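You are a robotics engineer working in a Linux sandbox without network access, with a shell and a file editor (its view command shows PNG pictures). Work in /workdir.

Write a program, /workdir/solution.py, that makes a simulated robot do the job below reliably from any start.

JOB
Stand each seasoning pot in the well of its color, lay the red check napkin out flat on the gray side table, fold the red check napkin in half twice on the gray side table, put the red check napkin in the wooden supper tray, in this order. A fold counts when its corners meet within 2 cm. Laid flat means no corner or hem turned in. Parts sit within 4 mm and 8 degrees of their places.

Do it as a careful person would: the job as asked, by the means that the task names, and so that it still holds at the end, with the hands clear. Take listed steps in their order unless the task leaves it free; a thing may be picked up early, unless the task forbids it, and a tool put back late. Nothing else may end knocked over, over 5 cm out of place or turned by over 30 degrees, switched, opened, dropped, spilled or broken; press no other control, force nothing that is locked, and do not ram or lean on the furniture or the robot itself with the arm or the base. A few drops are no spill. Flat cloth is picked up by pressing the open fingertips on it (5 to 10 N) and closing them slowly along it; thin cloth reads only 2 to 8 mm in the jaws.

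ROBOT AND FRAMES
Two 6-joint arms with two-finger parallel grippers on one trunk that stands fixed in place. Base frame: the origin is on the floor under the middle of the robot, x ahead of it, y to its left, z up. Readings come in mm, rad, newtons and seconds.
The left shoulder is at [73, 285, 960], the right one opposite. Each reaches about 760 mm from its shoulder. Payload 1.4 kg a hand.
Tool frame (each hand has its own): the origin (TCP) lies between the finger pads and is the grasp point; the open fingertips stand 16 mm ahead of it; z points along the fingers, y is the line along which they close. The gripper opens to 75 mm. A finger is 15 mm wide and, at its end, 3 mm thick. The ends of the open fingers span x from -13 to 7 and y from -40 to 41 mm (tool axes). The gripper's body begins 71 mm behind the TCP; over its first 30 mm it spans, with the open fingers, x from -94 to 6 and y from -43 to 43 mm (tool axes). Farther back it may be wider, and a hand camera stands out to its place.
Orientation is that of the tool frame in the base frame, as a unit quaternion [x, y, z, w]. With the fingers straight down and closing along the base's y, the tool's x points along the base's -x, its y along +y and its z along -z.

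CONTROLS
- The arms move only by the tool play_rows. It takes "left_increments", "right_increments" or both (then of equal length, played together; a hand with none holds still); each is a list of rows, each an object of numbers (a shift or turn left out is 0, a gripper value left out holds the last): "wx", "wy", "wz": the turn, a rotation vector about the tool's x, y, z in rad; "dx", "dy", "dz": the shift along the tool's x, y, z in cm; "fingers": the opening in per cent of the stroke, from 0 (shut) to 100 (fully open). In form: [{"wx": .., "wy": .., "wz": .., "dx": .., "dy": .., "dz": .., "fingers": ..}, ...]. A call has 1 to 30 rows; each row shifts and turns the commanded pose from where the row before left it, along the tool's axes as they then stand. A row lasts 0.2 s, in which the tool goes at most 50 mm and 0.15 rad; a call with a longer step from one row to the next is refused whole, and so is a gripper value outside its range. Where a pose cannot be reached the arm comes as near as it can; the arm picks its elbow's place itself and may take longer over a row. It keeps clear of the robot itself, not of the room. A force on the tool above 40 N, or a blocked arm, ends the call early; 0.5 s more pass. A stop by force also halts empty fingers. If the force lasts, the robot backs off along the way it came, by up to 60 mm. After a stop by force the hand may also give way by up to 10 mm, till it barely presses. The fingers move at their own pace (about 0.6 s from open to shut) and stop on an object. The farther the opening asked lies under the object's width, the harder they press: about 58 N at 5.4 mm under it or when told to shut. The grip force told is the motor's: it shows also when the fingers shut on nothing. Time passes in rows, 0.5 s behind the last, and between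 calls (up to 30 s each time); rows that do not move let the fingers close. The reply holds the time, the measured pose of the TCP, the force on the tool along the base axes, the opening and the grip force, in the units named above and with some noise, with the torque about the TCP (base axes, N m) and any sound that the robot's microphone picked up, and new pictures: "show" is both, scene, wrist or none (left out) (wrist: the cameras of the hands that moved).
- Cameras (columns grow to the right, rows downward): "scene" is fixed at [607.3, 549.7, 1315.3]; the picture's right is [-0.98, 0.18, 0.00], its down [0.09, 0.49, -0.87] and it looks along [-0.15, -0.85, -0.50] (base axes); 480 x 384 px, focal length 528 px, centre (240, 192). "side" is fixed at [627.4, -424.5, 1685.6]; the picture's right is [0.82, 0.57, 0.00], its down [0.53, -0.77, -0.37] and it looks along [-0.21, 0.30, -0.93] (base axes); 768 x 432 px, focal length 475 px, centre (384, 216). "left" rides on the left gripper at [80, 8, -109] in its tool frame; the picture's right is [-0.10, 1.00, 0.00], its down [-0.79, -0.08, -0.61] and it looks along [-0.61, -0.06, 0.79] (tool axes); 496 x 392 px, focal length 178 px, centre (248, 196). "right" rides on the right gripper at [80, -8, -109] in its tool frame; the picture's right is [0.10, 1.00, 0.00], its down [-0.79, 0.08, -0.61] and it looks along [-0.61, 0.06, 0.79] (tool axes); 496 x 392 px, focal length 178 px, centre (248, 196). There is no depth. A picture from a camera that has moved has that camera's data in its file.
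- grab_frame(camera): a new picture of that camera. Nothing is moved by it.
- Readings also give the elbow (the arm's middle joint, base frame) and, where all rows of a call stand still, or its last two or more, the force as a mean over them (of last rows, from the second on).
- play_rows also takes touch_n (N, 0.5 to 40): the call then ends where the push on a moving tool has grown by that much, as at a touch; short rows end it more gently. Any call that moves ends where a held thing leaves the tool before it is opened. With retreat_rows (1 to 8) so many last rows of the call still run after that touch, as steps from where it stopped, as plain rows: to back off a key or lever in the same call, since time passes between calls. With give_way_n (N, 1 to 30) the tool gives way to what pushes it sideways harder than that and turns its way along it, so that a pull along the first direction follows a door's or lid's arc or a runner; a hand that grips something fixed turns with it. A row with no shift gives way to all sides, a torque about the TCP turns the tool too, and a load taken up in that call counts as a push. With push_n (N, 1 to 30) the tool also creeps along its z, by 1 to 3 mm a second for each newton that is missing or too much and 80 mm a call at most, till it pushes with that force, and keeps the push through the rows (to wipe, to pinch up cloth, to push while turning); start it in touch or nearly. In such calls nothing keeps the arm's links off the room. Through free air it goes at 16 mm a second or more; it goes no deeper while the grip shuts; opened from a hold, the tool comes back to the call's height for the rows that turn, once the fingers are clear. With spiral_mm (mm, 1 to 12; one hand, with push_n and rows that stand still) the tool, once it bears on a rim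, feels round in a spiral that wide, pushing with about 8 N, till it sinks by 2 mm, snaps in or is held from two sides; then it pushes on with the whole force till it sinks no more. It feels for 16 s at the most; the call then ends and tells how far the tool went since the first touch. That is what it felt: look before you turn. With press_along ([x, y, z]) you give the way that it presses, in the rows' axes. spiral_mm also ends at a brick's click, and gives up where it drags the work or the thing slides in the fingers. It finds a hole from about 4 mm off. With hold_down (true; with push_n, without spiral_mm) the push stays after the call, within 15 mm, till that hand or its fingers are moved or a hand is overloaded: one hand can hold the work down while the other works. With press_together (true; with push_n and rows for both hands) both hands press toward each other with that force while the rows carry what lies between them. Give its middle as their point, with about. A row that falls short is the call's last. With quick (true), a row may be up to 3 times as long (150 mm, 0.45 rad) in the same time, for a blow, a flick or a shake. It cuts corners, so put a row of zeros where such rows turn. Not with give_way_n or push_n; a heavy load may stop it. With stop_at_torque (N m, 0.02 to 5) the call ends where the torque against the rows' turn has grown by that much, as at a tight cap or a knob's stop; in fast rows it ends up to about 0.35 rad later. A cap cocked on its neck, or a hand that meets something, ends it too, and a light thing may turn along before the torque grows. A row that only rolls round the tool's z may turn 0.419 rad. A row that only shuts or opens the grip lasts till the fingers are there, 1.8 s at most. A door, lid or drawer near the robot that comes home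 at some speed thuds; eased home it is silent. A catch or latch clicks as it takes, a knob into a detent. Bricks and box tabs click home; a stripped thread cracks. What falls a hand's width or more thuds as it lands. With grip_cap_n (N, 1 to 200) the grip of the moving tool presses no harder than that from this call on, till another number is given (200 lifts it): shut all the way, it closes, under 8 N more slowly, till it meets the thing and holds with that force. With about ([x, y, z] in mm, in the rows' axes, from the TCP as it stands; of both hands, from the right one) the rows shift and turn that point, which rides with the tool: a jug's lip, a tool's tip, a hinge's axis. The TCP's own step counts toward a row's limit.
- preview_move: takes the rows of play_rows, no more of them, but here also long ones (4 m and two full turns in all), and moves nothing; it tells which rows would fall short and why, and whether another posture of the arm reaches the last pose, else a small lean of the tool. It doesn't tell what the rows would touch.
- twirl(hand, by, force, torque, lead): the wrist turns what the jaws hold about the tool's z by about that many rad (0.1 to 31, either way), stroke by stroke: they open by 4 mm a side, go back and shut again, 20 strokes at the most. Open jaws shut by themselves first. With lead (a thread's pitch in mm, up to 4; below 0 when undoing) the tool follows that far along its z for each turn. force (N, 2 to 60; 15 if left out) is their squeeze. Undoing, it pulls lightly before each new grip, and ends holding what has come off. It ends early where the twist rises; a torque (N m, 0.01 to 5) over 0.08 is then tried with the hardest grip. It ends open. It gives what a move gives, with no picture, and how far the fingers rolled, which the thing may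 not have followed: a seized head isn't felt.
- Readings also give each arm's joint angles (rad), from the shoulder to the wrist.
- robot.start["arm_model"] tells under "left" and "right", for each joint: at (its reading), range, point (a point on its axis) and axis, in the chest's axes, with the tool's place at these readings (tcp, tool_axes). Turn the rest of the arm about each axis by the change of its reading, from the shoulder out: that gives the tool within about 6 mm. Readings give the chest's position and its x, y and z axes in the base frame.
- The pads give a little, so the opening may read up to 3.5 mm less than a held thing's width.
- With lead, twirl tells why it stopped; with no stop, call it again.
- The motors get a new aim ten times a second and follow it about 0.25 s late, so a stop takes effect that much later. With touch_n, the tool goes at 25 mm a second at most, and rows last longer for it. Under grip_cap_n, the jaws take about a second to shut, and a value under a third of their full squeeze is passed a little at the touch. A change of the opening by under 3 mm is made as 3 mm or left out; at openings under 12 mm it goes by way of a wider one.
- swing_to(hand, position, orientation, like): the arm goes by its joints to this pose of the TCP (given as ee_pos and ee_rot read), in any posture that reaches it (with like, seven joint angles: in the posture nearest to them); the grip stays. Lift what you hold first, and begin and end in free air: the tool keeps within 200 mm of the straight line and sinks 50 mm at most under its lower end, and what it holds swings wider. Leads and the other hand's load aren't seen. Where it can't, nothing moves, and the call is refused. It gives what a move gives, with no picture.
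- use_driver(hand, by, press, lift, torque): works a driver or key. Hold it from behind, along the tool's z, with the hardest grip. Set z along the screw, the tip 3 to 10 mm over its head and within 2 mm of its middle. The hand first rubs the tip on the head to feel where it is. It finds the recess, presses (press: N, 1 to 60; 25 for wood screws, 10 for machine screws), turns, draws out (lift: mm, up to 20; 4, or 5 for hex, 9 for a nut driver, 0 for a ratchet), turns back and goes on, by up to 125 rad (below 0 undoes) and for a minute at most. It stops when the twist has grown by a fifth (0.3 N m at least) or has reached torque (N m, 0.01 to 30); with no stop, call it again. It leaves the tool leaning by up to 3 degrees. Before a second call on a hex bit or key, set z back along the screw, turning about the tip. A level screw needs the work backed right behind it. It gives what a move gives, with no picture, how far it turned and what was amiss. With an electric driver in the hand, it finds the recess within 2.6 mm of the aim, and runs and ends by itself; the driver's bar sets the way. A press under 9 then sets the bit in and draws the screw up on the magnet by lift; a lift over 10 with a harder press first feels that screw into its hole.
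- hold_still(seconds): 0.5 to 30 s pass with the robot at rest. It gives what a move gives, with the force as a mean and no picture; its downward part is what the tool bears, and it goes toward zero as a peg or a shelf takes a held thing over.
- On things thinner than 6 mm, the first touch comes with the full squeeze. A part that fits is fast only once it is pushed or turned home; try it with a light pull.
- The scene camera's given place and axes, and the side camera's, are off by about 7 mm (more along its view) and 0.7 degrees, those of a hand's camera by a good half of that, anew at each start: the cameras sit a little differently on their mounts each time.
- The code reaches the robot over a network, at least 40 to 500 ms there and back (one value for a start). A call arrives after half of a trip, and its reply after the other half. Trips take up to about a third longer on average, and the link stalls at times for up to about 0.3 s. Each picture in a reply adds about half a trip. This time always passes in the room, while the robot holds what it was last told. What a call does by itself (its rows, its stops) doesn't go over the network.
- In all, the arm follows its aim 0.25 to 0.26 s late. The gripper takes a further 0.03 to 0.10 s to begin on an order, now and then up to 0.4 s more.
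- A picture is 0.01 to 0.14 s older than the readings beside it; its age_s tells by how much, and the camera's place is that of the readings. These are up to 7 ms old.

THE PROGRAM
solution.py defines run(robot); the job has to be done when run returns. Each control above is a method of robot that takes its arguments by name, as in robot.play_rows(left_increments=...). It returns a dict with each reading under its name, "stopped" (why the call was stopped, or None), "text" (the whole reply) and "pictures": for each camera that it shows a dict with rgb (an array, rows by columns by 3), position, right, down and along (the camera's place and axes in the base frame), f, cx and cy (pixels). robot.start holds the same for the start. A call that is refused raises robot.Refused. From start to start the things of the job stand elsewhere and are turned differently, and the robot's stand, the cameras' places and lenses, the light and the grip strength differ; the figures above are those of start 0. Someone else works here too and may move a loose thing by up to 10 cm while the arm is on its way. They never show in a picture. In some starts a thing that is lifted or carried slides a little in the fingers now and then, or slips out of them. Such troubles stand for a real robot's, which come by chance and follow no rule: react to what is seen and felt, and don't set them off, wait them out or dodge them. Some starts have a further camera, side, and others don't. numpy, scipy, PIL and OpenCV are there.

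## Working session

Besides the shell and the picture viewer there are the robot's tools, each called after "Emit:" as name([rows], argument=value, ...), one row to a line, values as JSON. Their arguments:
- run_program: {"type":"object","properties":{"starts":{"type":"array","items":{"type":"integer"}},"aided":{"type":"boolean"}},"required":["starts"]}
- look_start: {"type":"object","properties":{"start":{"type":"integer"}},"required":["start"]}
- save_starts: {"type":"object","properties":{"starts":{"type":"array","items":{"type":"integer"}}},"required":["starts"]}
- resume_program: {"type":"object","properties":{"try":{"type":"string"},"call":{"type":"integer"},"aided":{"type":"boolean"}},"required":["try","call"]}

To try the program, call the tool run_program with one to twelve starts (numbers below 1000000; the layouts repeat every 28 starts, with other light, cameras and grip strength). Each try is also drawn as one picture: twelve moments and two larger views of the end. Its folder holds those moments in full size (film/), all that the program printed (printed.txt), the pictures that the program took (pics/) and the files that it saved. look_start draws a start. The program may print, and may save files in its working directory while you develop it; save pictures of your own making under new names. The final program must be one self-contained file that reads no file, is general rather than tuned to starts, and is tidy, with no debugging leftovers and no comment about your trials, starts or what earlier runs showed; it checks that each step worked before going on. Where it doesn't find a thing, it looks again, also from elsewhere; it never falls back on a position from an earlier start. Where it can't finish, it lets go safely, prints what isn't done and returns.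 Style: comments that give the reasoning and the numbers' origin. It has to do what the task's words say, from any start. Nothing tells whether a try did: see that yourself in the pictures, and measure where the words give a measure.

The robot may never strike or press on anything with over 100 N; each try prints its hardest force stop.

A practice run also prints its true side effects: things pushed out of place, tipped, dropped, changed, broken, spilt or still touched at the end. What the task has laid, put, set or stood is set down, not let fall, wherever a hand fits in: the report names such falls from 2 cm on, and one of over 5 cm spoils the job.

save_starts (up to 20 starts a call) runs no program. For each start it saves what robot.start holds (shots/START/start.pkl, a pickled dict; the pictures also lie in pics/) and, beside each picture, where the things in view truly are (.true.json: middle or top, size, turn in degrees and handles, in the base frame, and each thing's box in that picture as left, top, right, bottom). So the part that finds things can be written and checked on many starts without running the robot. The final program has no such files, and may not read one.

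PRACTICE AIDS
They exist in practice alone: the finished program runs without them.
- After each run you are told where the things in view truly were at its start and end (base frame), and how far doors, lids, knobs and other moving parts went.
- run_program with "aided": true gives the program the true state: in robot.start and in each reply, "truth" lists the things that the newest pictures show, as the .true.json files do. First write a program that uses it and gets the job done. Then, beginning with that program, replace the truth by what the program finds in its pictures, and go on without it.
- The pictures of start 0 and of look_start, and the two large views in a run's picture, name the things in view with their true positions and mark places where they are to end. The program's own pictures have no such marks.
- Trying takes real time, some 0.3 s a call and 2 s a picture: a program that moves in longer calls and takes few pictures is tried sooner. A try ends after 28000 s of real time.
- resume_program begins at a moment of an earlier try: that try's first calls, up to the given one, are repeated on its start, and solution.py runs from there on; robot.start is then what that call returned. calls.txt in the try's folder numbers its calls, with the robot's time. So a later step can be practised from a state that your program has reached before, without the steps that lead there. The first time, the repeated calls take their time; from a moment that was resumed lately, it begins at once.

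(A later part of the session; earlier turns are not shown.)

```bash
cd /workdir; cat src/40_rig.py
```

```text
# -------------------------------------------------------------------- motion
class Rig:
    """Both arms, commanded by true poses: (position, rotation) pairs in the base frame."""

    def __init__(self, robot):
        self.robot, self.reading = robot, robot.start
        self.command = {hand: read_pose(self.reading, hand) for hand in SIDE}
        self.touched = {}   # hand: its height when a stop or a push last shifted its command
        self.fixed = [name for name in robot.start["pictures"] if name not in SIDE]
        self.cal = Calibration(np.zeros(3), self.fixed + list(SIDE))
        self.room = None   # the tray's frame at the start, which tells where the walls are
        self.pots = {}   # colour: middle of the cap, for the pots that stand somewhere
        self.handled = None   # the colour of the pot that the fingers are meant to touch

    def joints(self, hand):
        return np.delete(self.reading[hand + "_joint angles"], 2)

    def tool(self, hand):
        """Where the hand is."""
        return self.cal.true_tool(hand, self.joints(hand), read_pose(self.reading, hand))

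    def goal(self, hand):
        """Where the hand was last told to be."""
        q = inverse(hand, *self.command[hand])
        return self.cal.true_tool(hand, self.joints(hand) if q is None else q, self.command[hand])

    def opening(self, hand):
        return self.reading[hand + "_gripper_width"]

    def clearance(self, hand, pose, opening=75.0, ignore=None):
        """The least gap between the hand and the trunk or the room, pots included and the table's top left out."""
        points = hand_points(hand, pose, opening)
        local = (points - at(self.room, 0)) @ rot_z(self.room[2])
        gaps = [WALLS[0] - local[:, 0], local[:, 1] - WALLS[1], np.maximum(points[:, 0] - TRUNK_X, points[:, 2] - TRUNK_Z)]
        gaps += [np.maximum(low - local, local - high).max(1) for low, high in NEIGHBOURS]
        gaps += [np.maximum(np.linalg.norm(points[:, :2] - cap[:2], axis=1) - POT_RADIUS, points[:, 2] - cap[2] - CAP_RISE)
                 for colour, cap in self.pots.items() if colour != ignore]
        return np.min(gaps)

    def slack(self, hand, pose):
        """How far (rad) the arm stays from its joints' limits in this pose; below 0 out of reach."""
        q = self.cal.read_joints(hand, pose)
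        return -1.0 if q is None else min((q - JOINT_MIN).min(), (JOINT_MAX - q).min())

    def play(self, rows, **options):
        """Play rows for one or both hands; returns why they stopped early, or None."""
        self.reading = self.robot.play_rows(**{hand + "_increments": r for hand, r in rows.items()}, **options)
        lost = self.reading["stopped"] or "push_n" in options or "out of reach" in self.reading["text"]
        for hand in rows:
            p, R = self.command[hand]
            for row in rows[hand]:
                p = p + R @ [10 * row.get(k, 0) for k in ("dx", "dy", "dz")]
                R = R @ rot([row.get(k, 0) for k in ("wx", "wy", "wz")])
            self.command[hand] = p, R
            # A stop or a push shifts the command by an unknown amount. The reading stands in
            # for it, and does so well once the hand has come free of what it touched.
            height = self.tool(hand)[0][2]
            if lost or height > self.touched.get(hand, np.inf) + 8:
                self.command[hand] = read_pose(self.reading, hand)
                self.touched[hand] = height if lost else np.inf
        return self.reading["stopped"]

    def move(self, paths, step=40.0, opening=None, **options):
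        """Go along straight lines through lists of poses, one list for each hand that moves,
        by `step` mm a row at the most. Returns why the move stopped early, or None."""
        true = {hand: self.goal(hand) for hand in paths}
        told = {hand: self.command[hand] for hand in paths}
        rows = {hand: [] for hand in paths}
        width = {hand: self.opening(hand) if opening is None else opening for hand in paths}
        least = {hand: min(0, self.clearance(hand, true[hand], width[hand], self.handled) - 1) for hand in paths}
        for poses in zip(*paths.values()):
            ends = dict(zip(paths, poses))
            count = int(max(max(np.linalg.norm(p - true[hand][0]) / step,
                                np.linalg.norm(rotvec(true[hand][1].T @ R)) / min(0.13, step / 120))
                            for hand, (p, R) in ends.items())) + 1
            for hand in paths:
                for i in range(count):
                    pose = between(true[hand], ends[hand], (i + 1) / count)
                    q = self.cal.read_joints(hand, pose)
                    if q is None or self.clearance(hand, pose, width[hand], self.handled) < least[hand]:
                        raise Trouble(f"the {hand} hand has no way to {ends[hand][0].round()}")
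                    (p0, R0), (p1, R1) = told[hand], forward(hand, q)[:2]
                    row = np.r_[R0.T @ (p1 - p0) / 10, rotvec(R0.T @ R1)].tolist()
                    rows[hand].append(dict(zip(("dx", "dy", "dz", "wx", "wy", "wz"), row)))
                    told[hand] = p1, R1
            true = ends
        for r in rows.values():
            if opening is not None:
                r[0]["fingers"] = opening / 0.75
        for first in range(0, len(r), 30):
            if self.play({hand: r[first:first + 30] for hand, r in rows.items()}, **options):
                return self.reading["stopped"]
        return None

    def go(self, paths, **options):
        """A move through free air, where nothing should stop it."""
        stopped = self.move(paths, **options)
        if stopped:
            raise Trouble(stopped)

    def grip(self, openings, **options):
        self.play({hand: [{"fingers": mm / 0.75}] for hand, mm in openings.items()}, **options)

    def look(self, name):
        """A new picture, placed by the calibration, with the hands masked out."""
        view = View(name, self.robot.grab_frame(camera=name)["pictures"][name], self.reading)
        self.cal.pose_view(view)
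        if name in SIDE:
            view.hide_hand(view.tool, view.opening)
        return view

    def travel(self, hand, pose, opening=None, step=40.0):
        """Go from one pose above all things to another, by the roomiest of a few ways."""
        start = self.goal(hand)
        q0, q1 = inverse(hand, *start), inverse(hand, *pose)
        if q0 is None or q1 is None:
            raise Trouble(f"the {hand} hand does not reach {pose[0].round()}")
        floor = min(start[0][2], pose[0][2])
        arc = [forward(hand, q0 + t * (q1 - q0))[:2] for t in np.linspace(0, 1, int(abs(q1 - q0).max() / 0.25) + 2)[1:]]
        hub = np.array([330.0, 240 * SIDE[hand], max(floor, 880)])
        ways = [[pose], [(pose[0], start[1]), pose], [(start[0], pose[1]), pose],
                [(hub, start[1]), (hub, pose[1]), pose], [(at(p, max(p[2], floor)), R) for p, R in arc]]
        other = arm_balls(OTHER[hand], self.goal(OTHER[hand]))

        def gap(pose):
            return min(self.clearance(hand, pose, self.opening(hand)), gap_between(arm_balls(hand, pose), other) + 10)

        enough = min(20, gap(start) - 2, gap(pose) - 2)

        def room(way):
            poses = [between(a, b, t) for a, b in zip([start] + way, way) for t in np.linspace(0, 1, 3 + 8 // len(way))[1:]]
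            if min(self.slack(hand, pose) for pose in poses) < 0:
                return -np.inf
            return min([enough] + [gap(pose) for pose in poses])

        self.go({hand: max(ways, key=room)}, opening=opening, step=step)

    def settle(self, hand, pose, tolerance=0.8):
        """The soft joints come to rest a little off their command; move it until they don't."""
        for _ in range(3):
            miss = pose[0] - self.tool(hand)[0]
            if np.linalg.norm(miss) > tolerance:
                self.go({hand: [(self.goal(hand)[0] + miss, pose[1])]}, step=10)

    def rise(self, hands, mm, **options):
        self.go({hand: [(self.goal(hand)[0] + mm * UP, self.goal(hand)[1])] for hand in hands}, **options)

    def press(self, hand, rows, newtons, **options):
        """Press straight down, however the hand leans."""
        return self.play({hand: rows}, push_n=newtons, press_along=(-self.tool(hand)[1][2]).tolist(), **options)

    def park(self, hand):
        """High up in front of its own shoulder, out of the other hand's way."""
        self.travel(hand, (np.array([215.0, 320 * SIDE[hand], 1000]), aim(0, 5)))

    def look_from(self, hand, pose):
        self.travel(hand, pose)
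        return self.look(hand)

    def vantage(self, hand, target, height, heading, lean, tilt=0.0):
        """A pose with the TCP at `height` from which the camera sees `target` just above the
        fingertips; it leans further if the arm is too short. None if there is no such pose."""
        for more in range(0, 45, 5):
            R = aim(heading, lean + more) @ rot_x(np.radians(tilt))
            sight = R @ [-0.33, 0, 0.94]
            camera = R @ [80, 0, -109]
            p = target + sight * (height + camera[2] - target[2]) / sight[2] - camera
            if self.slack(hand, (p, R)) > 0.1 and self.clearance(hand, (p, R)) > 25:
                return p, R
        return None

    def calibrate(self):
        """Find the tray, then look at it with each hand from several sides. Returns the pictures."""
        views = [View(name, picture, self.reading) for name, picture in self.robot.start["pictures"].items()]
        tray = find_tray(views)
        if tray is None:
            raise Trouble("the tray is not to be seen")
        self.cal.state[:3] = tray
        for view in views:
            if view.name in self.fixed:
                self.cal.see_tray(view, rough=True)
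        self.room = self.cal.tray.copy()
        self.park("left")
        tours = {"right": [(-110, 0, 960, 0, 10, 0), (-90, 30, 900, -40, 5, 10), (-100, 60, 940, -30, 15, -10),
                           (-140, 20, 880, 15, 0, -8), (-80, 90, 960, 10, 15, 12)],
                 "left": [(-70, 60, 960, -70, 30, 0), (-90, 60, 900, -45, 35, 12), (-60, 80, 920, -90, 30, -15),
                          (-60, 70, 990, -60, 40, 0), (-70, 90, 880, -65, 25, 5)]}
        seen = []
        for hand, tour in tours.items():
            poses = [self.vantage(hand, place(self.cal.tray, [x, y, 750]), *angles) for x, y, *angles in tour]
            views = [self.look_from(hand, pose) for pose in poses if pose]
            self.cal.see_fingertips(views)
            fits = 0
            for view in views + views[:2]:
                view.free[:] = 1
                self.cal.pose_view(view)
                view.hide_hand(view.tool, view.opening)
                fits += self.cal.see_tray(view, rough=fits < 2)
            if fits < 2:
                raise Trouble(f"the {hand} hand's camera does not find the tray")
            self.park(hand)
            seen += views
        self.room = self.cal.tray.copy()
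        return seen
```

```bash
cd /workdir; cat src/60_clothsight.py src/70_clothmoves.py; cat dev/devtools.py dev/cloth2.py dev/e19.py dev/build.py
```

```text
# ---------------------------------------------------------- seeing the napkin
CHECK = 18.6   # the napkin has 16 by 16 checks: red where two stripes cross, pink on one, white on none


def disc(pixels):
    return cv2.getStructuringElement(cv2.MORPH_ELLIPSE, (pixels, pixels))


class Sight:
    """A level region seen from above, each point of it in the view that shows it best."""

    def __init__(self, views, low, high, z):
        planes = [Map(view, low, high, z, 1.5) for view in views]
        self.plane, self.xy = planes[0], planes[0].xy
        merit = np.array([cv2.erode(plane.seen, disc(5)) / (1 + (plane.lean(self.xy) ** 2).sum(2)) for plane in planes])
        best = merit.argmax(0)[None, ..., None]
        self.rgb = np.take_along_axis(np.array([plane.rgb for plane in planes]), best, 0)[0]
        self.seen = (merit.max(0) > 0).astype(np.float32)
        u, v = chroma(cv2.GaussianBlur(self.rgb, (0, 0), 0.7))
        tinted = (u > 0.22) & (v < 0.28) & (self.seen > 0)   # wood is yellower
        closed = cv2.morphologyEx(np.pad(tinted, 20).astype(np.uint8), cv2.MORPH_CLOSE, disc(19))[20:-20, 20:-20]
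        count, labels, stats, _ = cv2.connectedComponentsWithStats(cv2.morphologyEx(closed, cv2.MORPH_OPEN, disc(5)))
        self.cloth = (labels == 1 + stats[1:, 4].argmax() if count > 1 else labels > 0).astype(np.float32)
        self.points = self.xy[self.cloth > 0]
        self.area = len(self.points) * 1.5 ** 2
        # The number of stripes at each point. Red has u near 1.3, and pink a third of that.
        red = np.percentile(u[self.cloth > 0], 88) if self.area else 1.3
        self.stripes = (np.interp(u / red, [0.06, 0.33, 0.9], [0, 1, 2]) * tinted.any() * (v < 0.35) * self.seen).astype(np.float32)

    def read(self, layer, xy):
        return self.plane.read(layer, np.asarray(xy)[..., :2])


# ------------------------------------------------------------- handling cloth
TIP = np.array([6.0, 0, 16])   # the end of the fingers' edge that touches first when the hand leans
CLOTH_Z = TABLE_Z + 3


def wrap(degrees):
    return (degrees + 180) % 360 - 180


def towards(degrees):
    return np.array([np.cos(np.radians(degrees)), np.sin(np.radians(degrees)), 0])


def bearing(d):
    return np.degrees(np.arctan2(d[1], d[0]))


def tip(rig, hand):
    p, R = rig.tool(hand)
    return p + R @ TIP


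def tip_pose(point, R):
    return point - R @ TIP, R


def outward(hand, point):
    return unit(at(point - arm_base(hand), 0))


def reaching(rig, hand, point, R):
    """The pose with the fingertips at `point`, leaning away from the shoulder as far as it must."""
    axis = np.cross(outward(hand, point), UP)
    for angle in np.radians(np.arange(0, 76, 3)):
        pose = tip_pose(point, rot(angle * axis) @ R)
        if rig.slack(hand, pose) > 0.06:
            return pose
    raise Trouble(f"the {hand} hand does not reach {point.round()}")


def pinch_poses(rig, hand, point, ridge, tolerance, opening):
    """Costs and orientations for a pinch that raises a ridge along this bearing, or nearly so."""
    found = []
    for twist in range(-tolerance, tolerance + 1, 8):
        for heading in wrap(ridge + twist + np.array([0, 180])):
            off = abs(wrap(heading - bearing(outward(hand, point))))
            for lean in range(4, 49, 7) if off < 125 else ():
                p, R = tip_pose(at(point, CLOTH_Z), aim(heading, lean))
                if (min(rig.slack(hand, (p, R)), rig.slack(hand, (p + 45 * UP, R))) > 0.08
                        and rig.clearance(hand, (p, R), opening) > 4):
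                    found.append((abs(twist) + 0.5 * abs(lean - 11) + 0.15 * off, R))
    return found


def plan_pinches(rig, points, ridge, tolerance, opening):
    """Cost and orientations for pinches of both hands at once, with the arms clear of each other."""
    choices = [pinch_poses(rig, hand, points[hand], ridge, tolerance, opening) for hand in SIDE]
    if not all(choices):
        return None
    left, right = (np.array([arm_balls(hand, tip_pose(at(points[hand], CLOTH_Z), R)) for _, R in found])
                   for hand, found in zip(SIDE, choices))
    gap = gap_between(left[:, None], right[None])
    cost = np.add.outer(*[[c for c, _ in found] for found in choices]) + np.maximum(20 - gap, 0)
    cost[gap < -5] = np.inf
    best = np.unravel_index(cost.argmin(), cost.shape)
    if np.isinf(cost[best]):
        return None
    return cost[best], {hand: found[i][1] for hand, found, i in zip(SIDE, choices, best)}


def press_way(hand, point, R):
    """Leaning fingers skid outwards under a push straight down; a push that leans back as much doesn't."""
    out = outward(hand, point)
    return unit(-UP - out * np.tan(0.8 * np.arcsin(R[:, 2] @ out)))


def press_cloth(rig, hand, rows, newtons):
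    R = rig.tool(hand)[1]
    way = press_way(hand, tip(rig, hand), R)
    rig.play({hand: rows}, push_n=-newtons * way[2], press_along=(way @ R).tolist())


def holds_cloth(rig, hand):
    return rig.opening(hand) > 0.4   # empty fingers read 0, one thickness about 1


def pinch(rig, hand, point, R, opening, newtons=6.0):
    """Press the open fingertips on the cloth, shut them and lift a little. True if they hold it."""
    point = at(point, CLOTH_Z)
    way = press_way(hand, point, R)
    near = tip_pose(point + 5 * way / way[2], R)
    rig.travel(hand, reaching(rig, hand, at(point - 40 * R[:, 2], 840), R), opening=opening)
    rig.go({hand: [(near[0] + 40 * UP, R)]})
    rig.go({hand: [near]}, step=12)
    rig.settle(hand, near, 1.5)
    press_cloth(rig, hand, [{}] * 5, newtons)
    LOG('   pressed', hand, point[:2], ANGLES(R), tip(rig, hand) - point)
    press_cloth(rig, hand, [{"fingers": f} for f in np.linspace(opening / 0.75, 0, int(opening / 11) + 1)[1:]], newtons)
    rig.move({hand: [reaching(rig, hand, tip(rig, hand) + 8 * UP, R)]}, step=10)
    LOG('   pinched', tip(rig, hand) - point, 'w', rig.opening(hand), 't', rig.reading['t'])
    return holds_cloth(rig, hand)


def span(rig):
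    return np.linalg.norm(tip(rig, "left") - tip(rig, "right"))


def pair_poses(rig, middle, line, width, turns):
    """Both hands on a level line of this bearing (from the right hand to the left one), with
    their orientations `turns` given for a line along y."""
    return {hand: reaching(rig, hand, middle + SIDE[hand] * width / 2 * towards(line),
                           rot_z(np.radians(line - 90)) @ turns[hand]) for hand in SIDE}


def as_paths(pairs):
    return {hand: [pair[hand] for pair in pairs] for hand in SIDE}


def blend(a, b, t):
    return {hand: a[hand] @ rot(t * rotvec(a[hand].T @ b[hand])) for hand in SIDE}


def pull_taut(rig, middle, line, turns, most):
    """Move the hands apart until they lag, which they do by 1 mm for each newton. Returns their span."""
    width = span(rig)
    while width < most and width - span(rig) < 7:
        width += 12
        rig.go(as_paths([pair_poses(rig, middle, line, width, turns)]), step=12)
    LOG('   taut', round(width), round(span(rig)), rig.opening('left'), rig.opening('right'))
    return span(rig) - 3


def unpinch(rig, hand, opening, away):
    """The pinch in reverse, which irons its ridge out. The finger towards `away` does all the moving."""
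    R = rig.tool(hand)[1]
    press_cloth(rig, hand, [{}] * 4, 5)
    step = 0.1 * opening / 2 / 3 * np.sign(R[:, 1] @ away)
    press_cloth(rig, hand, [{"fingers": f, "dy": step} for f in np.linspace(0, opening / 0.75, 4)[1:]], 5)


def withdraw(rig, hands):
    """Draw open fingers back along themselves, then up."""
    paths = {}
    for hand in hands:
        R = rig.tool(hand)[1]
        back = tip(rig, hand) - 25 * R[:, 2] + 10 * UP
        paths[hand] = [reaching(rig, hand, back, R), reaching(rig, hand, at(back, 850), R)]
    rig.go(paths, step=20)


# ---- development only
import pickle, time, os, json
np.set_printoptions(precision=1, suppress=True, linewidth=170)
T0 = time.time()
def save_cal(rig): pickle.dump((rig.cal.state, rig.cal.cov, rig.fixed), open('cal.pkl', 'wb'))
import re
START = int(re.search(r'start(\d+)', os.getcwd()).group(1))
def dev_rig(robot):
    if robot.start['t'] == 0:
        rig = Rig(robot); rig.calibrate(); save_cal(rig)
        pickle.dump((rig.cal.state, rig.cal.cov, rig.fixed), open(f'/workdir/cache/{START}.pkl', 'wb'))
        return rig
    state, cov, fixed = pickle.load(open(f'/workdir/cache/{START}.pkl', 'rb'))
    robot.start['pictures'] = {n: None for n in fixed}
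    rig = Rig(robot); rig.cal.state, rig.cal.cov = state, cov; rig.room = rig.cal.tray.copy()
    rig.pots = {c: well_top(rig, c) for c in COLOURS}
    return rig
_look = Rig.look
_n = [0]
def _dev_look(self, name):
    g = self.robot.grab_frame(camera=name)
    view = View(name, g['pictures'][name], self.reading)
    self.cal.pose_view(view)
    if name in SIDE: view.hide_hand(view.tool, view.opening)
    _n[0] += 1; LAST_TRUTH[0] = g.get('truth')
    os.makedirs('views', exist_ok=True)
    pickle.dump(dict(name=name, picture=g['pictures'][name], reading={k: v for k, v in self.reading.items() if k not in ('pictures', 'truth', 'arm_model')}, camera=view.camera, tool=getattr(view, 'tool', None),
                     tools={h: self.tool(h) for h in SIDE}, truth=g.get('truth'), tray=self.cal.tray.copy()), open(f'views/{_n[0]:03d}_{name}.pkl', 'wb'))
    return view
Rig.look = _dev_look
_logf = open('log.txt', 'a')
def LOG(*a): print(*a, file=_logf, flush=True)
def ANGLES(R):
    d = R @ [0, 1, 0]; return int(round(np.degrees(np.arctan2(-d[0], d[1])))), int(round(np.degrees(np.arccos(-R[2, 2]))))
def DEBUG_HOVER(rig, colour, hover, foot):
    v = rig.look('right'); T = {t['name']: t for t in LAST_TRUTH[0] or [] if 'centre' in t}
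    if colour + ' seasoning pot' in T and 'wooden supper tray' in T:
        W = np.array(T['wooden supper tray']['centre'][:2]) + WELLS[COLOURS.index(colour), :2]; P = T[colour + ' seasoning pot']
        p, R = rig.tool('right')
        LOG('hover', colour, 'true off', np.array(P['centre']) - at(W, 797.5), 'tilt', P['tilt'], 'tray', rig.cal.tray[:2] - T['wooden supper tray']['centre'][:2])
LAST_TRUTH = [None]
_play = Rig.play
def _dev_play(self, rows, **o):
    r = _play(self, rows, **o)
    if r: LOG('   STOP', list(rows), r[:90], self.reading['t'])
    if re.search('short|reach|itself|other', self.reading['text']): LOG('   TEXT', [l[:200] for l in self.reading['text'].split('\n') if re.search('short|reach|itself|other', l)])
    snd = [l for l in self.reading['text'].split('\n') if 'sound' in l or 'heard' in l or 'thud' in l]
    if snd: LOG('   SOUND', snd, self.reading['t'])
    return r
Rig.play = _dev_play


def W(rig, x, y, z): return place(rig.room, [x, y, z])
def NAP(rig, tag=''):
    t = {t['name']: t for t in LAST_TRUTH[0] or [] if 'centre' in t}.get('red check napkin')
    if t is None: LOG('   NAP', tag, None); return
    c = np.array(t['own_corners'], float); rig.corners = c
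    LOG('NAP', tag, 'view', _n[0], (c - at(rig.room, 0)).round().astype(int).tolist(), t.get('lies_open'), t.get('top_z'), 'sides', np.linalg.norm(c - np.roll(c, 1, 0), axis=1).round().astype(int).tolist(), 't', rig.reading['t'], 'real', round(time.time() - T0))
    return c
def survey(rig, tag=''):
    rig.park('left'); rig.grip({'right': 75})
    views = [rig.look_from('right', rig.vantage('right', W(rig, x, y, 740), z, hd, 0)) for x, y, z, hd in ((-120, 330, 990, 15), (30, 330, 960, 20))]
    c = NAP(rig, tag); rig.park('right'); return c + [3, 0, 0]
def spread(rig, points, lead, y=313, iron=True, opening=40, tol=32, xe=None):
    line = bearing(points['left'] - points['right']); width = np.linalg.norm((points['left'] - points['right'])[:2])
    cost, Rs = plan_pinches(rig, points, line - 90, tol, opening)
    for h in SIDE: pinch(rig, h, points[h], Rs[h], opening)
    turns = {h: rot_z(np.radians(90 - line)) @ Rs[h] for h in SIDE}
    xe = xe or (50 if lead > 0 else -222)
    m0 = (tip(rig, 'left') + tip(rig, 'right')) / 2; top = W(rig, -200 if lead > 0 else 20, y, 1040)
    free = {h: aim(-12 * SIDE[h], 11) for h in SIDE}
    pairs = [pair_poses(rig, at(m0 + s * (top - m0), m0[2] + t * (top[2] - m0[2])), line + s * wrap(90 - line), width, blend(turns, free, s))
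             for t in np.linspace(0, 1, 9)[1:] for s in [ramp(t, .25, 1)]]
    rig.go(as_paths(pairs), step=25)
    width = pull_taut(rig, top, 90, free, 330); rig.look('scene'); NAP(rig, 'taut')
    end = W(rig, xe, y, CLOTH_Z); pts = {h: end + SIDE[h] * width / 2 * towards(90) for h in SIDE}
    cost, Re = plan_pinches(rig, pts, 0, 40, opening)
    prof = ((-290 if lead > 0 else -260, 295), (-235, 262), (-170, 222), (-100, 150), (-35, 55), (-8, 20), (0, 8))
    rig.go(as_paths([pair_poses(rig, end + [lead * s, 0, z], 90, width, blend(free, Re, ramp(z, 220, 50))) for s, z in prof]), step=15)
    rig.look('scene'); NAP(rig, 'low')
    if iron:
        rig.go(as_paths([pair_poses(rig, end + [0, 0, 4], 90, width, Re)]), step=15)
        for h in SIDE: rig.look(h); unpinch(rig, h, opening - 4, SIDE[h] * towards(90)); rig.look(h)
    else:
        rig.grip({h: 36 for h in SIDE})
    withdraw(rig, SIDE)
def hem_points(c, i, j, side=55, hem=13):
    """left and right grasp points on hem i-j"""
    out = []
    for a, b in ((i, j), (j, i)):
        k = (2 * a - b) % 4; u = unit(at(c[b] - c[a], 0)); v = np.cross(UP, u); v *= np.sign(v @ (c[k] - c[a]))
        out.append(at(c[a], 743) + side * u + hem * v)
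    out.sort(key=lambda p: -p[1]); return dict(zip(SIDE, out))
def survey(rig, tag=''):
    rig.park('left'); rig.grip({'right': 75})
    views = [rig.look_from('right', rig.vantage('right', W(rig, x, y, 740), z, hd, 0)) for x, y, z, hd in ((-150, 320, 960, 5), (-40, 330, 960, 10), (70, 330, 950, 15))]
    c = NAP(rig, tag); rig.park('right')
    rig.sight = Sight(views, W(rig, -290, 100, 0), W(rig, 164, 520, 0), 742)
    return c + [3, 0, 0]
def heap_points(P):
    m = P.mean(0); best = None
    for a in range(30, 151, 10):
        d = towards(a)[:2]; s = P @ d
        ends = {h: P[(SIDE[h] * s > (SIDE[h] * s).max() - 50) & (SIDE[h] * s < (SIDE[h] * s).max() - 12)].mean(0) for h in SIDE}
        yield np.linalg.norm(ends['left'] - ends['right']), {h: at(ends[h], 743) for h in SIDE}
def heap_op(rig):
    plans = []
    for width, pts in sorted(heap_points(rig.sight.points), key=lambda x: -x[0])[:8:2]:
        line = bearing(pts['left'] - pts['right'])
        p = plan_pinches(rig, pts, line, 88, 48)
        if p: plans.append((p[0] * .2 - width, width, line, pts, p[1]))
    if not plans: LOG('no plan'); return False
    _, width, line, pts, Rs = min(plans, key=lambda p: p[0]); y = 313
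    for h in SIDE: pinch(rig, h, pts[h], Rs[h], 48)
    turns = {h: rot_z(np.radians(90 - line)) @ Rs[h] for h in SIDE}
    m0 = (tip(rig, 'left') + tip(rig, 'right')) / 2; top = W(rig, 40, y, 1040)
    pairs = [pair_poses(rig, at(m0 + s * (top - m0), m0[2] + t * (top[2] - m0[2])), line + s * wrap(90 - line), width, turns)
             for t in np.linspace(0, 1, 9)[1:] for s in [ramp(t, .25, 1)]]
    LOG('   gaps', [round(gap_between(arm_balls('left', p['left']), arm_balls('right', p['right']))) for p in pairs])
    rig.go(as_paths(pairs), step=25)
    width = pull_taut(rig, top, 90, turns, 340); rig.look('scene'); NAP(rig, 'taut')
    end = W(rig, -215, y, CLOTH_Z); pts = {h: end + SIDE[h] * width / 2 * towards(90) for h in SIDE}
    prof = ((285, 285), (265, 235), (215, 195), (130, 150), (45, 65), (10, 25), (0, 10))
    Re = {h: aim(-55 * SIDE[h], 11) for h in SIDE}
    rig.go(as_paths([pair_poses(rig, end + [s, 0, z], 90, width, blend(turns, Re, ramp(z, 260, 100))) for s, z in prof]), step=15)
    rig.grip({h: 36 for h in SIDE}); withdraw(rig, SIDE); return True
def run(robot):
    rig = dev_rig(robot)
    if robot.start['t'] == 0:
        seat_pots(rig); rig.park('right')
        pickle.dump((rig.cal.state, rig.cal.cov, rig.fixed), open(f'/workdir/cache/{START}.pkl', 'wb'))
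    rig.handled = None; rig.grip({'right': 75}, grip_cap_n=200)
    LOG('CLOTH')
    survey(rig, 'heap')
    if heap_op(rig): survey(rig, 'op1')
    print(open('log.txt').read().split('CLOTH')[1])
import glob,sys
files=sorted(glob.glob('/workdir/src/[0-8]*.py'))+(sys.argv[1:] or ['/workdir/src/90_run.py'])
open('/workdir/solution.py','w').write(''.join(open(f).read() for f in files))
```

```bash
cd /workdir; cat src/50_potsight.py src/55_pots.py
```

```text
# --------------------------------------------------------------- seeing pots
COLOURS = ("green", "red", "black", "white")   # of the wells, from the tray's right to its left
# A cap is a dome of this radius and rise, with seven holes in its top. Places of pots are
# those of the dome's base, CAP_HEIGHT above the foot.
CAP_RADIUS, CAP_RISE, CAP_HEIGHT, HOLE_RING = 15.5, 6.5, 50.5, 4.8


class Map:
    """A picture laid out on a level plane: brightness and chroma (as logs) on a grid in x and y."""

    def __init__(self, view, low, high, z, step):
        self.low, self.step, self.view, self.z = np.array(low[:2], float), step, view, z
        self.xy = np.stack(np.meshgrid(np.arange(low[0], high[0], step), np.arange(low[1], high[1], step),
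                                       indexing="ij"), -1)
        uv = view.project(np.concatenate([self.xy, np.full(self.xy.shape[:2] + (1,), z)], -1))
        self.rgb = sample(view.image, uv)
        self.seen = (sample(view.free, uv) > 0.99).astype(np.float32)
        gray = np.median(view.image[view.free > 0].mean(1))
        self.features = np.dstack([np.log(np.maximum(self.rgb.mean(2), 1) / gray), *chroma(self.rgb)])

    def read(self, layer, xy):
        return sample(layer, ((xy - self.low) / self.step + 0.5)[..., ::-1])

    def mean(self, layer, radius):
        n = 2 * int(radius / self.step) + 1
        disc = cv2.getStructuringElement(cv2.MORPH_ELLIPSE, (n, n)).astype(np.float32)
        return cv2.filter2D(layer, -1, disc / disc.sum())

    def lean(self, xy):
        """How far the line of sight to these points goes sideways for each mm that it rises."""
        return (self.view.camera[0][:2] - xy) / (self.view.camera[0][2] - self.z)

    def open_sides(self, xy, out):
        """Which directions from a cap at xy show the background; the others show the pot's body."""
        lean = self.lean(xy)
        return (lean @ out.T < 0.08 + 0.25 * np.linalg.norm(lean, axis=-1, keepdims=True)).astype(np.float32)

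    def dome(self, xy, out):
        """The points, counted from xy, where the outline of a cap there has these normals."""
        lean = self.lean(xy)[..., None, :] * CAP_RISE
        along = (lean * out).sum(-1, keepdims=True)
        return (CAP_RADIUS ** 2 * out + along * lean) / np.hypot(CAP_RADIUS, along)


def circle(count):
    a = np.linspace(0, 2 * np.pi, count, endpoint=False)
    return np.c_[np.cos(a), np.sin(a)]


def stands_out(colour, inside, outside):
    """How far features differ from others in the way that a pot of this colour does."""
    d = inside - outside
    return np.hypot(d[..., 1], d[..., 2]) + {"white": 1.5, "black": -1.0}.get(colour, 0) * d[..., 0]


def pot_coloured(colour, features):
    """The caps measure u = -0.6 (green), 1.0 (red) and 0 (the others); the black one is 0.7
    darker than the table, the white one 0.6 brighter, but no brighter than that in the shade."""
    bright, u, v = np.moveaxis(features, -1, 0)
    if colour == "green":
        return ramp(u, -0.15, -0.3)
    if colour == "red":
        return ramp(u, 0.5, 0.7) * ramp(v, 0.4, 0.25)
    return ramp(abs(u), 0.16, 0.1) * (ramp(bright, -0.4, -0.2) if colour == "white" else ramp(bright, -0.15, -0.35))


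def cap_scores(plane, colour):
    """For each point of a map at cap height: how much it looks like the middle of such a cap
    (0 to 1), and whether that could be told."""
    # The napkin has checks in two of the colours, but none is as large as a cap.
    pure = ramp(plane.mean(pot_coloured(colour, plane.features), 14), 0.5, 0.75 if colour == "black" else 0.85)
    if colour == "black":
        # A shadow may be as dark, but it has neither holes nor a gleam.
        bright = cv2.GaussianBlur(plane.features[..., 0], (0, 0), 0.8 / plane.step)
        speckle = plane.mean((bright - cv2.GaussianBlur(bright, (0, 0), 3 / plane.step)) ** 2, 9)
        pure *= ramp(speckle, 0.02 ** 2, 0.055 ** 2)
    inside, around = plane.mean(plane.features, 11), plane.mean(plane.features, 3)
    out = circle(16)
    rim = plane.xy[:, :, None] + plane.dome(plane.xy, out) + 6 * out
    weight = plane.open_sides(plane.xy, out) * (plane.read(plane.mean(plane.seen, 3), rim) > 0.9)
    contrast = ramp(stands_out(colour, inside[:, :, None], plane.read(around, rim)), 0.1, 0.35)
    told = (plane.mean(plane.seen, 11) > 0.9) & (weight.sum(2) >= 5)
    return pure * ((contrast * weight).sum(2) / (weight.sum(2) + 1e-6)) ** 2 * told, told


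def fit_holes(view, colour, guess):
    """The middle of a black or white cap near `guess` by its seven holes, or None."""
    plane = Map(view, guess - 28, guess + 28, guess[2] + CAP_RISE, 0.5)

    def dots(layer):
        return cv2.GaussianBlur(layer, (0, 0), 1.0) - cv2.GaussianBlur(layer, (0, 0), 3.5)

    grid = np.stack(np.mgrid[-7.5:7.6:0.5, -7.5:7.6:0.5], -1)[:, :, None]
    picture = dots(plane.features[..., 0] * (1 if colour == "black" else -1))
    disc = (np.linalg.norm(grid[:, :, 0], axis=2) < 7.6).astype(np.float32)
    score = 0
    for turn in range(6):
        holes = np.vstack([[0, 0], HOLE_RING * circle(36)[turn::6]])
        pattern = dots(np.exp(-0.5 * ((grid - holes) ** 2).sum(3)).sum(2).astype(np.float32))
        score = np.maximum(score, np.nan_to_num(cv2.matchTemplate(picture, pattern, cv2.TM_CCOEFF_NORMED, mask=disc)))
    if score.max() < 0.68:   # holes correlate by 0.8 or more, grain and edges by 0.6 at most
        return None
    return at(plane.xy[15:-15, 15:-15][score > 0.9 * score.max()].mean(0), guess[2])


def fit_outline(view, colour, guess):
    """The middle of the cap near `guess` by the side of its outline that stands free, or None."""
    plane = Map(view, guess - 55, guess + 55, guess[2], 1.0)
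    score = cap_scores(plane, colour)[0] * (np.linalg.norm(plane.xy - guess[:2], axis=2) < 20)
    if score.max() < 0.45:
        return None
    centre = plane.xy[score > 0.9 * score.max()].mean(0)
    out, radii = circle(48), np.arange(-7, 7.1, 0.5)
    for _ in range(4):
        rim = plane.dome(centre, out)
        rays = centre + rim + radii[:, None, None] * out
        line = plane.read(cv2.GaussianBlur(plane.features, (0, 0), 0.8), rays.swapaxes(0, 1))
        step = stands_out(colour, line[:, :-4], line[:, 4:])
        step = np.maximum(step - 0.5 * step.max(1, keepdims=True), 0) * (step.max(1, keepdims=True) > 0.08)
        use = (plane.open_sides(centre, out) > 0) & (plane.read(plane.seen, rays[:-6]).min(0) > 0.9) & step.any(1)
        if use.sum() < 12:
            return None
        miss = (step @ radii[2:-2])[use] / step[use].sum(1)
        shift = np.zeros(2)
        for _ in range(5):
            w = 1 / (1 + (miss - out[use] @ shift) ** 2)
            shift = np.linalg.solve(out[use].T @ (out[use] * w[:, None]) + 0.1 * np.eye(2), out[use].T @ (w * miss))
        centre = centre + shift
    return at(centre, guess[2]) if w.mean() > 0.5 else None


def steepness(view, point):
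    return unit(view.camera[0] - point)[2]


def fit_cap(view, colour, guess):
    """Gray outlines get lost among shadows, but there the holes show well, unless seen very flatly."""
    by_holes = colour in ("black", "white") and steepness(view, guess) > 0.6
    return (fit_holes if by_holes else fit_outline)(view, colour, guess)


def find_pots(views, tray, colours):
    """Where pots stand on the table: the views have to show a cap at the same place,
    and a close fit in one of them has to bear it out."""
    corners = place(tray, [[-260, WALLS[1], 0], [WALLS[0], 495, 0]])
    planes = [Map(view, corners[0], corners[1], TABLE_Z + CAP_HEIGHT, 2.0) for view in views]
    xy = planes[0].xy
    on_table = (abs((xy - tray[:2]) @ rot_z(tray[2])[:2, :2]) > TRAY_HALF + 8).any(2)
    found = {}
    for colour in colours:
        scores, told = np.array([cap_scores(plane, colour) for plane in planes]).swapaxes(0, 1)
        near = np.array([cv2.dilate(s, np.ones((5, 5))) for s in scores]) * told
        score = (scores + near).sum(0) / (2 * told.sum(0) + 2) * on_table
        for _ in range(8):
            i = np.unravel_index(score.argmax(), score.shape)
            if score[i] < 0.3:
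                break
            guess = at(xy[i], planes[0].z)
            fits = [fit_cap(view, colour, guess) for view, sees in zip(views, told)
                    if sees[i] and steepness(view, guess) > 0.6]
            if any(fit is not None for fit in fits):
                found[colour] = np.median([fit for fit in fits if fit is not None], axis=0)
                break
            score[np.linalg.norm(xy - xy[i], axis=2) < 20] = 0
    return found


# -------------------------------------------------------------- seating pots
POT_HAND = "right"   # the tray and all places where pots stand are within its reach
GRIP_DEPTH = 6.0     # of the TCP under the cap's dome: the fingertips stay above the tray's rim
CARRY_Z = 817.0      # of a carried pot's foot: over the other pots (802) and the heaped napkin


def well_top(rig, colour):
    """Where the cap of a seated pot is."""
    return place(rig.cal.tray, at(WELLS[COLOURS.index(colour)], TRAY_FLOOR_Z + CAP_HEIGHT))


def survey_pots(rig, colours, height):
    """Look over the whole free table for these pots."""
    spots = ((-200, -50, -15), (-190, 90, 0), (-180, 230, 15), (-150, 370, 35), (-30, 340, 30), (-40, 210, 15))
    poses = [rig.vantage(POT_HAND, place(rig.room, [x, y, TABLE_Z + CAP_HEIGHT]), height, heading, 5)
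             for x, y, heading in spots]
    rig.grip({POT_HAND: 75})
    views = [rig.look_from(POT_HAND, pose) for pose in poses[::-1] if pose]
    for colour in colours:
        rig.pots.pop(colour, None)
    rig.pots.update(find_pots(views, rig.cal.tray, colours))


def plan_pot(rig, colour):
    """How to hold a pot: a merit and the hand's orientations at the pot and at its well. Both have
    the same lean, so that the pot stays upright. Upright fingers are the most exact, but beside
    the wall only a hand that leans towards it has room. None if there is no room at all."""
    plans = []
    for lean in range(0, 49, 8):
        ends = []
        for top, opening, enough in ((rig.pots[colour], 52, 18), (well_top(rig, colour), 44, 9)):
            options = [(-99, 0)]
            for heading in range(-120, 121, 15):
                poses = [(top + (z - GRIP_DEPTH) * UP, aim(heading, lean)) for z in (0, 25, 77)]
                if min(rig.slack(POT_HAND, pose) for pose in poses[::2]) > 0.1:
                    gap = min(rig.clearance(POT_HAND, pose, opening, colour) for pose in poses)
                    options.append((min(gap, enough) - abs(heading) / 90, heading))
            ends.append(max(options))
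        if min(ends)[0] > 2:
            plans.append((ends[0][0] + ends[1][0] - lean / 16, aim(ends[0][1], lean), aim(ends[1][1], lean)))
    return max(plans, key=lambda plan: plan[0], default=None)


def holds_pot(rig):
    return 28 < rig.opening(POT_HAND) < 38   # a pot reads 33


def pick_pot(rig, colour, R):
    """Take the pot by its cap and lift it. Returns where its foot is in the tool frame, or None."""
    top = rig.pots[colour]
    rig.travel(POT_HAND, (top + (77 - GRIP_DEPTH) * UP, R), opening=52)
    # Look from close by: that is more exact, and the pot may have been moved meanwhile.
    fits = []
    for height in (71, 45):
        rig.go({POT_HAND: [(top + height * UP, R)]})
        fits.append(fit_cap(rig.look(POT_HAND), colour, top))
        top = top if fits[-1] is None else fits[-1]
    if all(fit is None for fit in fits):
        rig.rise([POT_HAND], 40)
        return None
    rig.pots[colour] = top
    rig.go({POT_HAND: [(top + 30 * UP, R)]})
    rig.settle(POT_HAND, (top + 30 * UP, R), 1.5)
    if not rig.move({POT_HAND: [(rig.goal(POT_HAND)[0] - (30 + GRIP_DEPTH) * UP, R)]}, step=12):
        rig.grip({POT_HAND: 0}, grip_cap_n=35)
    if not holds_pot(rig):
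        rig.grip({POT_HAND: 52})
        rig.rise([POT_HAND], 77, step=20)
        return None
    p, R = rig.tool(POT_HAND)
    foot = R.T @ (at(top, TABLE_Z) - p) * [1, 0, 1]   # the closing fingers have centred it
    del rig.pots[colour]
    rig.move({POT_HAND: [(rig.goal(POT_HAND)[0] + (CARRY_Z - TABLE_Z) * UP, R)]}, step=15)
    return foot


def look_at_tray(rig, hand):
    """Fit the tray in a new picture of this hand. It is light and may have slid, and leaving
    it some freedom also takes up what the hand strays in just this posture."""
    view = rig.look(hand)
    if holds_pot(rig):
        view.hide(view.tool[0] + np.array([[x, y, z] for x in (-22, 22) for y in (-22, 22) for z in (-50, 15)]))
    rig.cal.loosen_tray(3)
    if not rig.cal.see_tray(view):
        LOG('   tray not fitted', getattr(view, 'stats', None))
        rig.cal.loosen_tray(20)
        rig.cal.see_tray(view, rough=True)
    return view


def let_pot_go(rig):
    """Open just enough to clear the neighbours, and rise."""
    rig.grip({POT_HAND: 44})
    rig.rise([POT_HAND], 75, step=15)


def put_pot(rig, colour, R, foot, origin):
    """Carry the held pot to its well and seat it. If it won't go in, stand it where it was."""
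    def pose(z):
        return at(well_top(rig, colour), z) - R @ foot, R

    def foot_z():
        p, R = rig.tool(POT_HAND)
        return (p + R @ foot)[2]

    def sink(mm):
        rig.move({POT_HAND: [(rig.goal(POT_HAND)[0] - mm * UP, R)]}, step=5)
        LOG('   foot', round(foot_z(), 1), rig.reading['right_ft_force'])

    rig.travel(POT_HAND, pose(CARRY_Z), step=25)
    for feel_round in (False, True):
        look_at_tray(rig, POT_HAND)
        if not holds_pot(rig) or rig.move({POT_HAND: [pose(RING_Z + 7)]}, step=12):
            break
        rig.settle(POT_HAND, pose(RING_Z + 7))
        DEBUG_HOVER(rig, colour, pose(RING_Z + 7), foot)
        # The arm gives by about 1 mm for each newton, so a pot that meets the ring bears lightly.
        sink(15)
        if foot_z() < RING_Z - 2.5:
            sink(foot_z() - TRAY_FLOOR_Z)
        elif feel_round:
            rig.press(POT_HAND, [{}] * 6, 6, spiral_mm=7)
        if holds_pot(rig) and foot_z() < RING_Z - 7:   # the well is 17 deep
            let_pot_go(rig)
            return True
        rig.rise([POT_HAND], CARRY_Z - foot_z(), step=15)
    if holds_pot(rig):
        rig.travel(POT_HAND, (origin[0] + (CARRY_Z - TABLE_Z) * UP, origin[1]), step=25)
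        rig.move({POT_HAND: [(origin[0] + 20 * UP, origin[1])]}, step=12)
        rig.press(POT_HAND, [{}] * 12, 4)
        let_pot_go(rig)
    return False


def unseated_pots(rig):
    """The colours whose cap does not show over its well, seen from two sides if need be."""
    missing = list(COLOURS)
    for heading in (0, -25):
        pose = rig.vantage(POT_HAND, place(rig.cal.tray, [WELLS[0, 0], 0, 800]), 910, heading, 0)
        if missing and pose:
            rig.travel(POT_HAND, pose, opening=75)
            view = look_at_tray(rig, POT_HAND)
            fits = {colour: fit_cap(view, colour, well_top(rig, colour)) for colour in missing}
            LOG('check', {c: None if f is None else (f - well_top(rig, c))[:2].round(1).tolist() for c, f in fits.items()})
            missing = [colour for colour, fit in fits.items()
                       if fit is None or np.linalg.norm(fit - well_top(rig, colour)) > 5]
    return missing


def seat_pots(rig):
    todo, lost = list(COLOURS), True
    for attempt in range(12):
        if not todo:
            todo = unseated_pots(rig)
            if not todo:
                return
            lost = True
        if lost:
            survey_pots(rig, todo, 930 - 20 * (attempt % 3))
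            LOG('survey', {c: p[:2].round().tolist() for c, p in rig.pots.items() if c in todo})
        plans = [(plan_pot(rig, colour), colour) for colour in todo if colour in rig.pots]
        # The pot with most room goes first, which makes room for the others.
        plans = sorted((plan for plan in plans if plan[0]), key=lambda plan: -plan[0][0])
        lost = True
        if plans:
            (_, R_pot, R_well), colour = plans[0]
            rig.handled = colour
            LOG('plan', colour, [ANGLES(R) for R in (R_pot, R_well)])
            foot = pick_pot(rig, colour, R_pot)
            origin = (rig.goal(POT_HAND)[0] - (CARRY_Z - TABLE_Z) * UP, R_pot)
            if foot is not None and put_pot(rig, colour, R_well, foot, origin):
                todo.remove(colour)
                rig.pots[colour], lost = well_top(rig, colour), False
            LOG('done', colour, foot is not None, not lost, rig.reading['t'])
    raise Trouble("not seated: the " + ", ".join(todo) + " pot")
```

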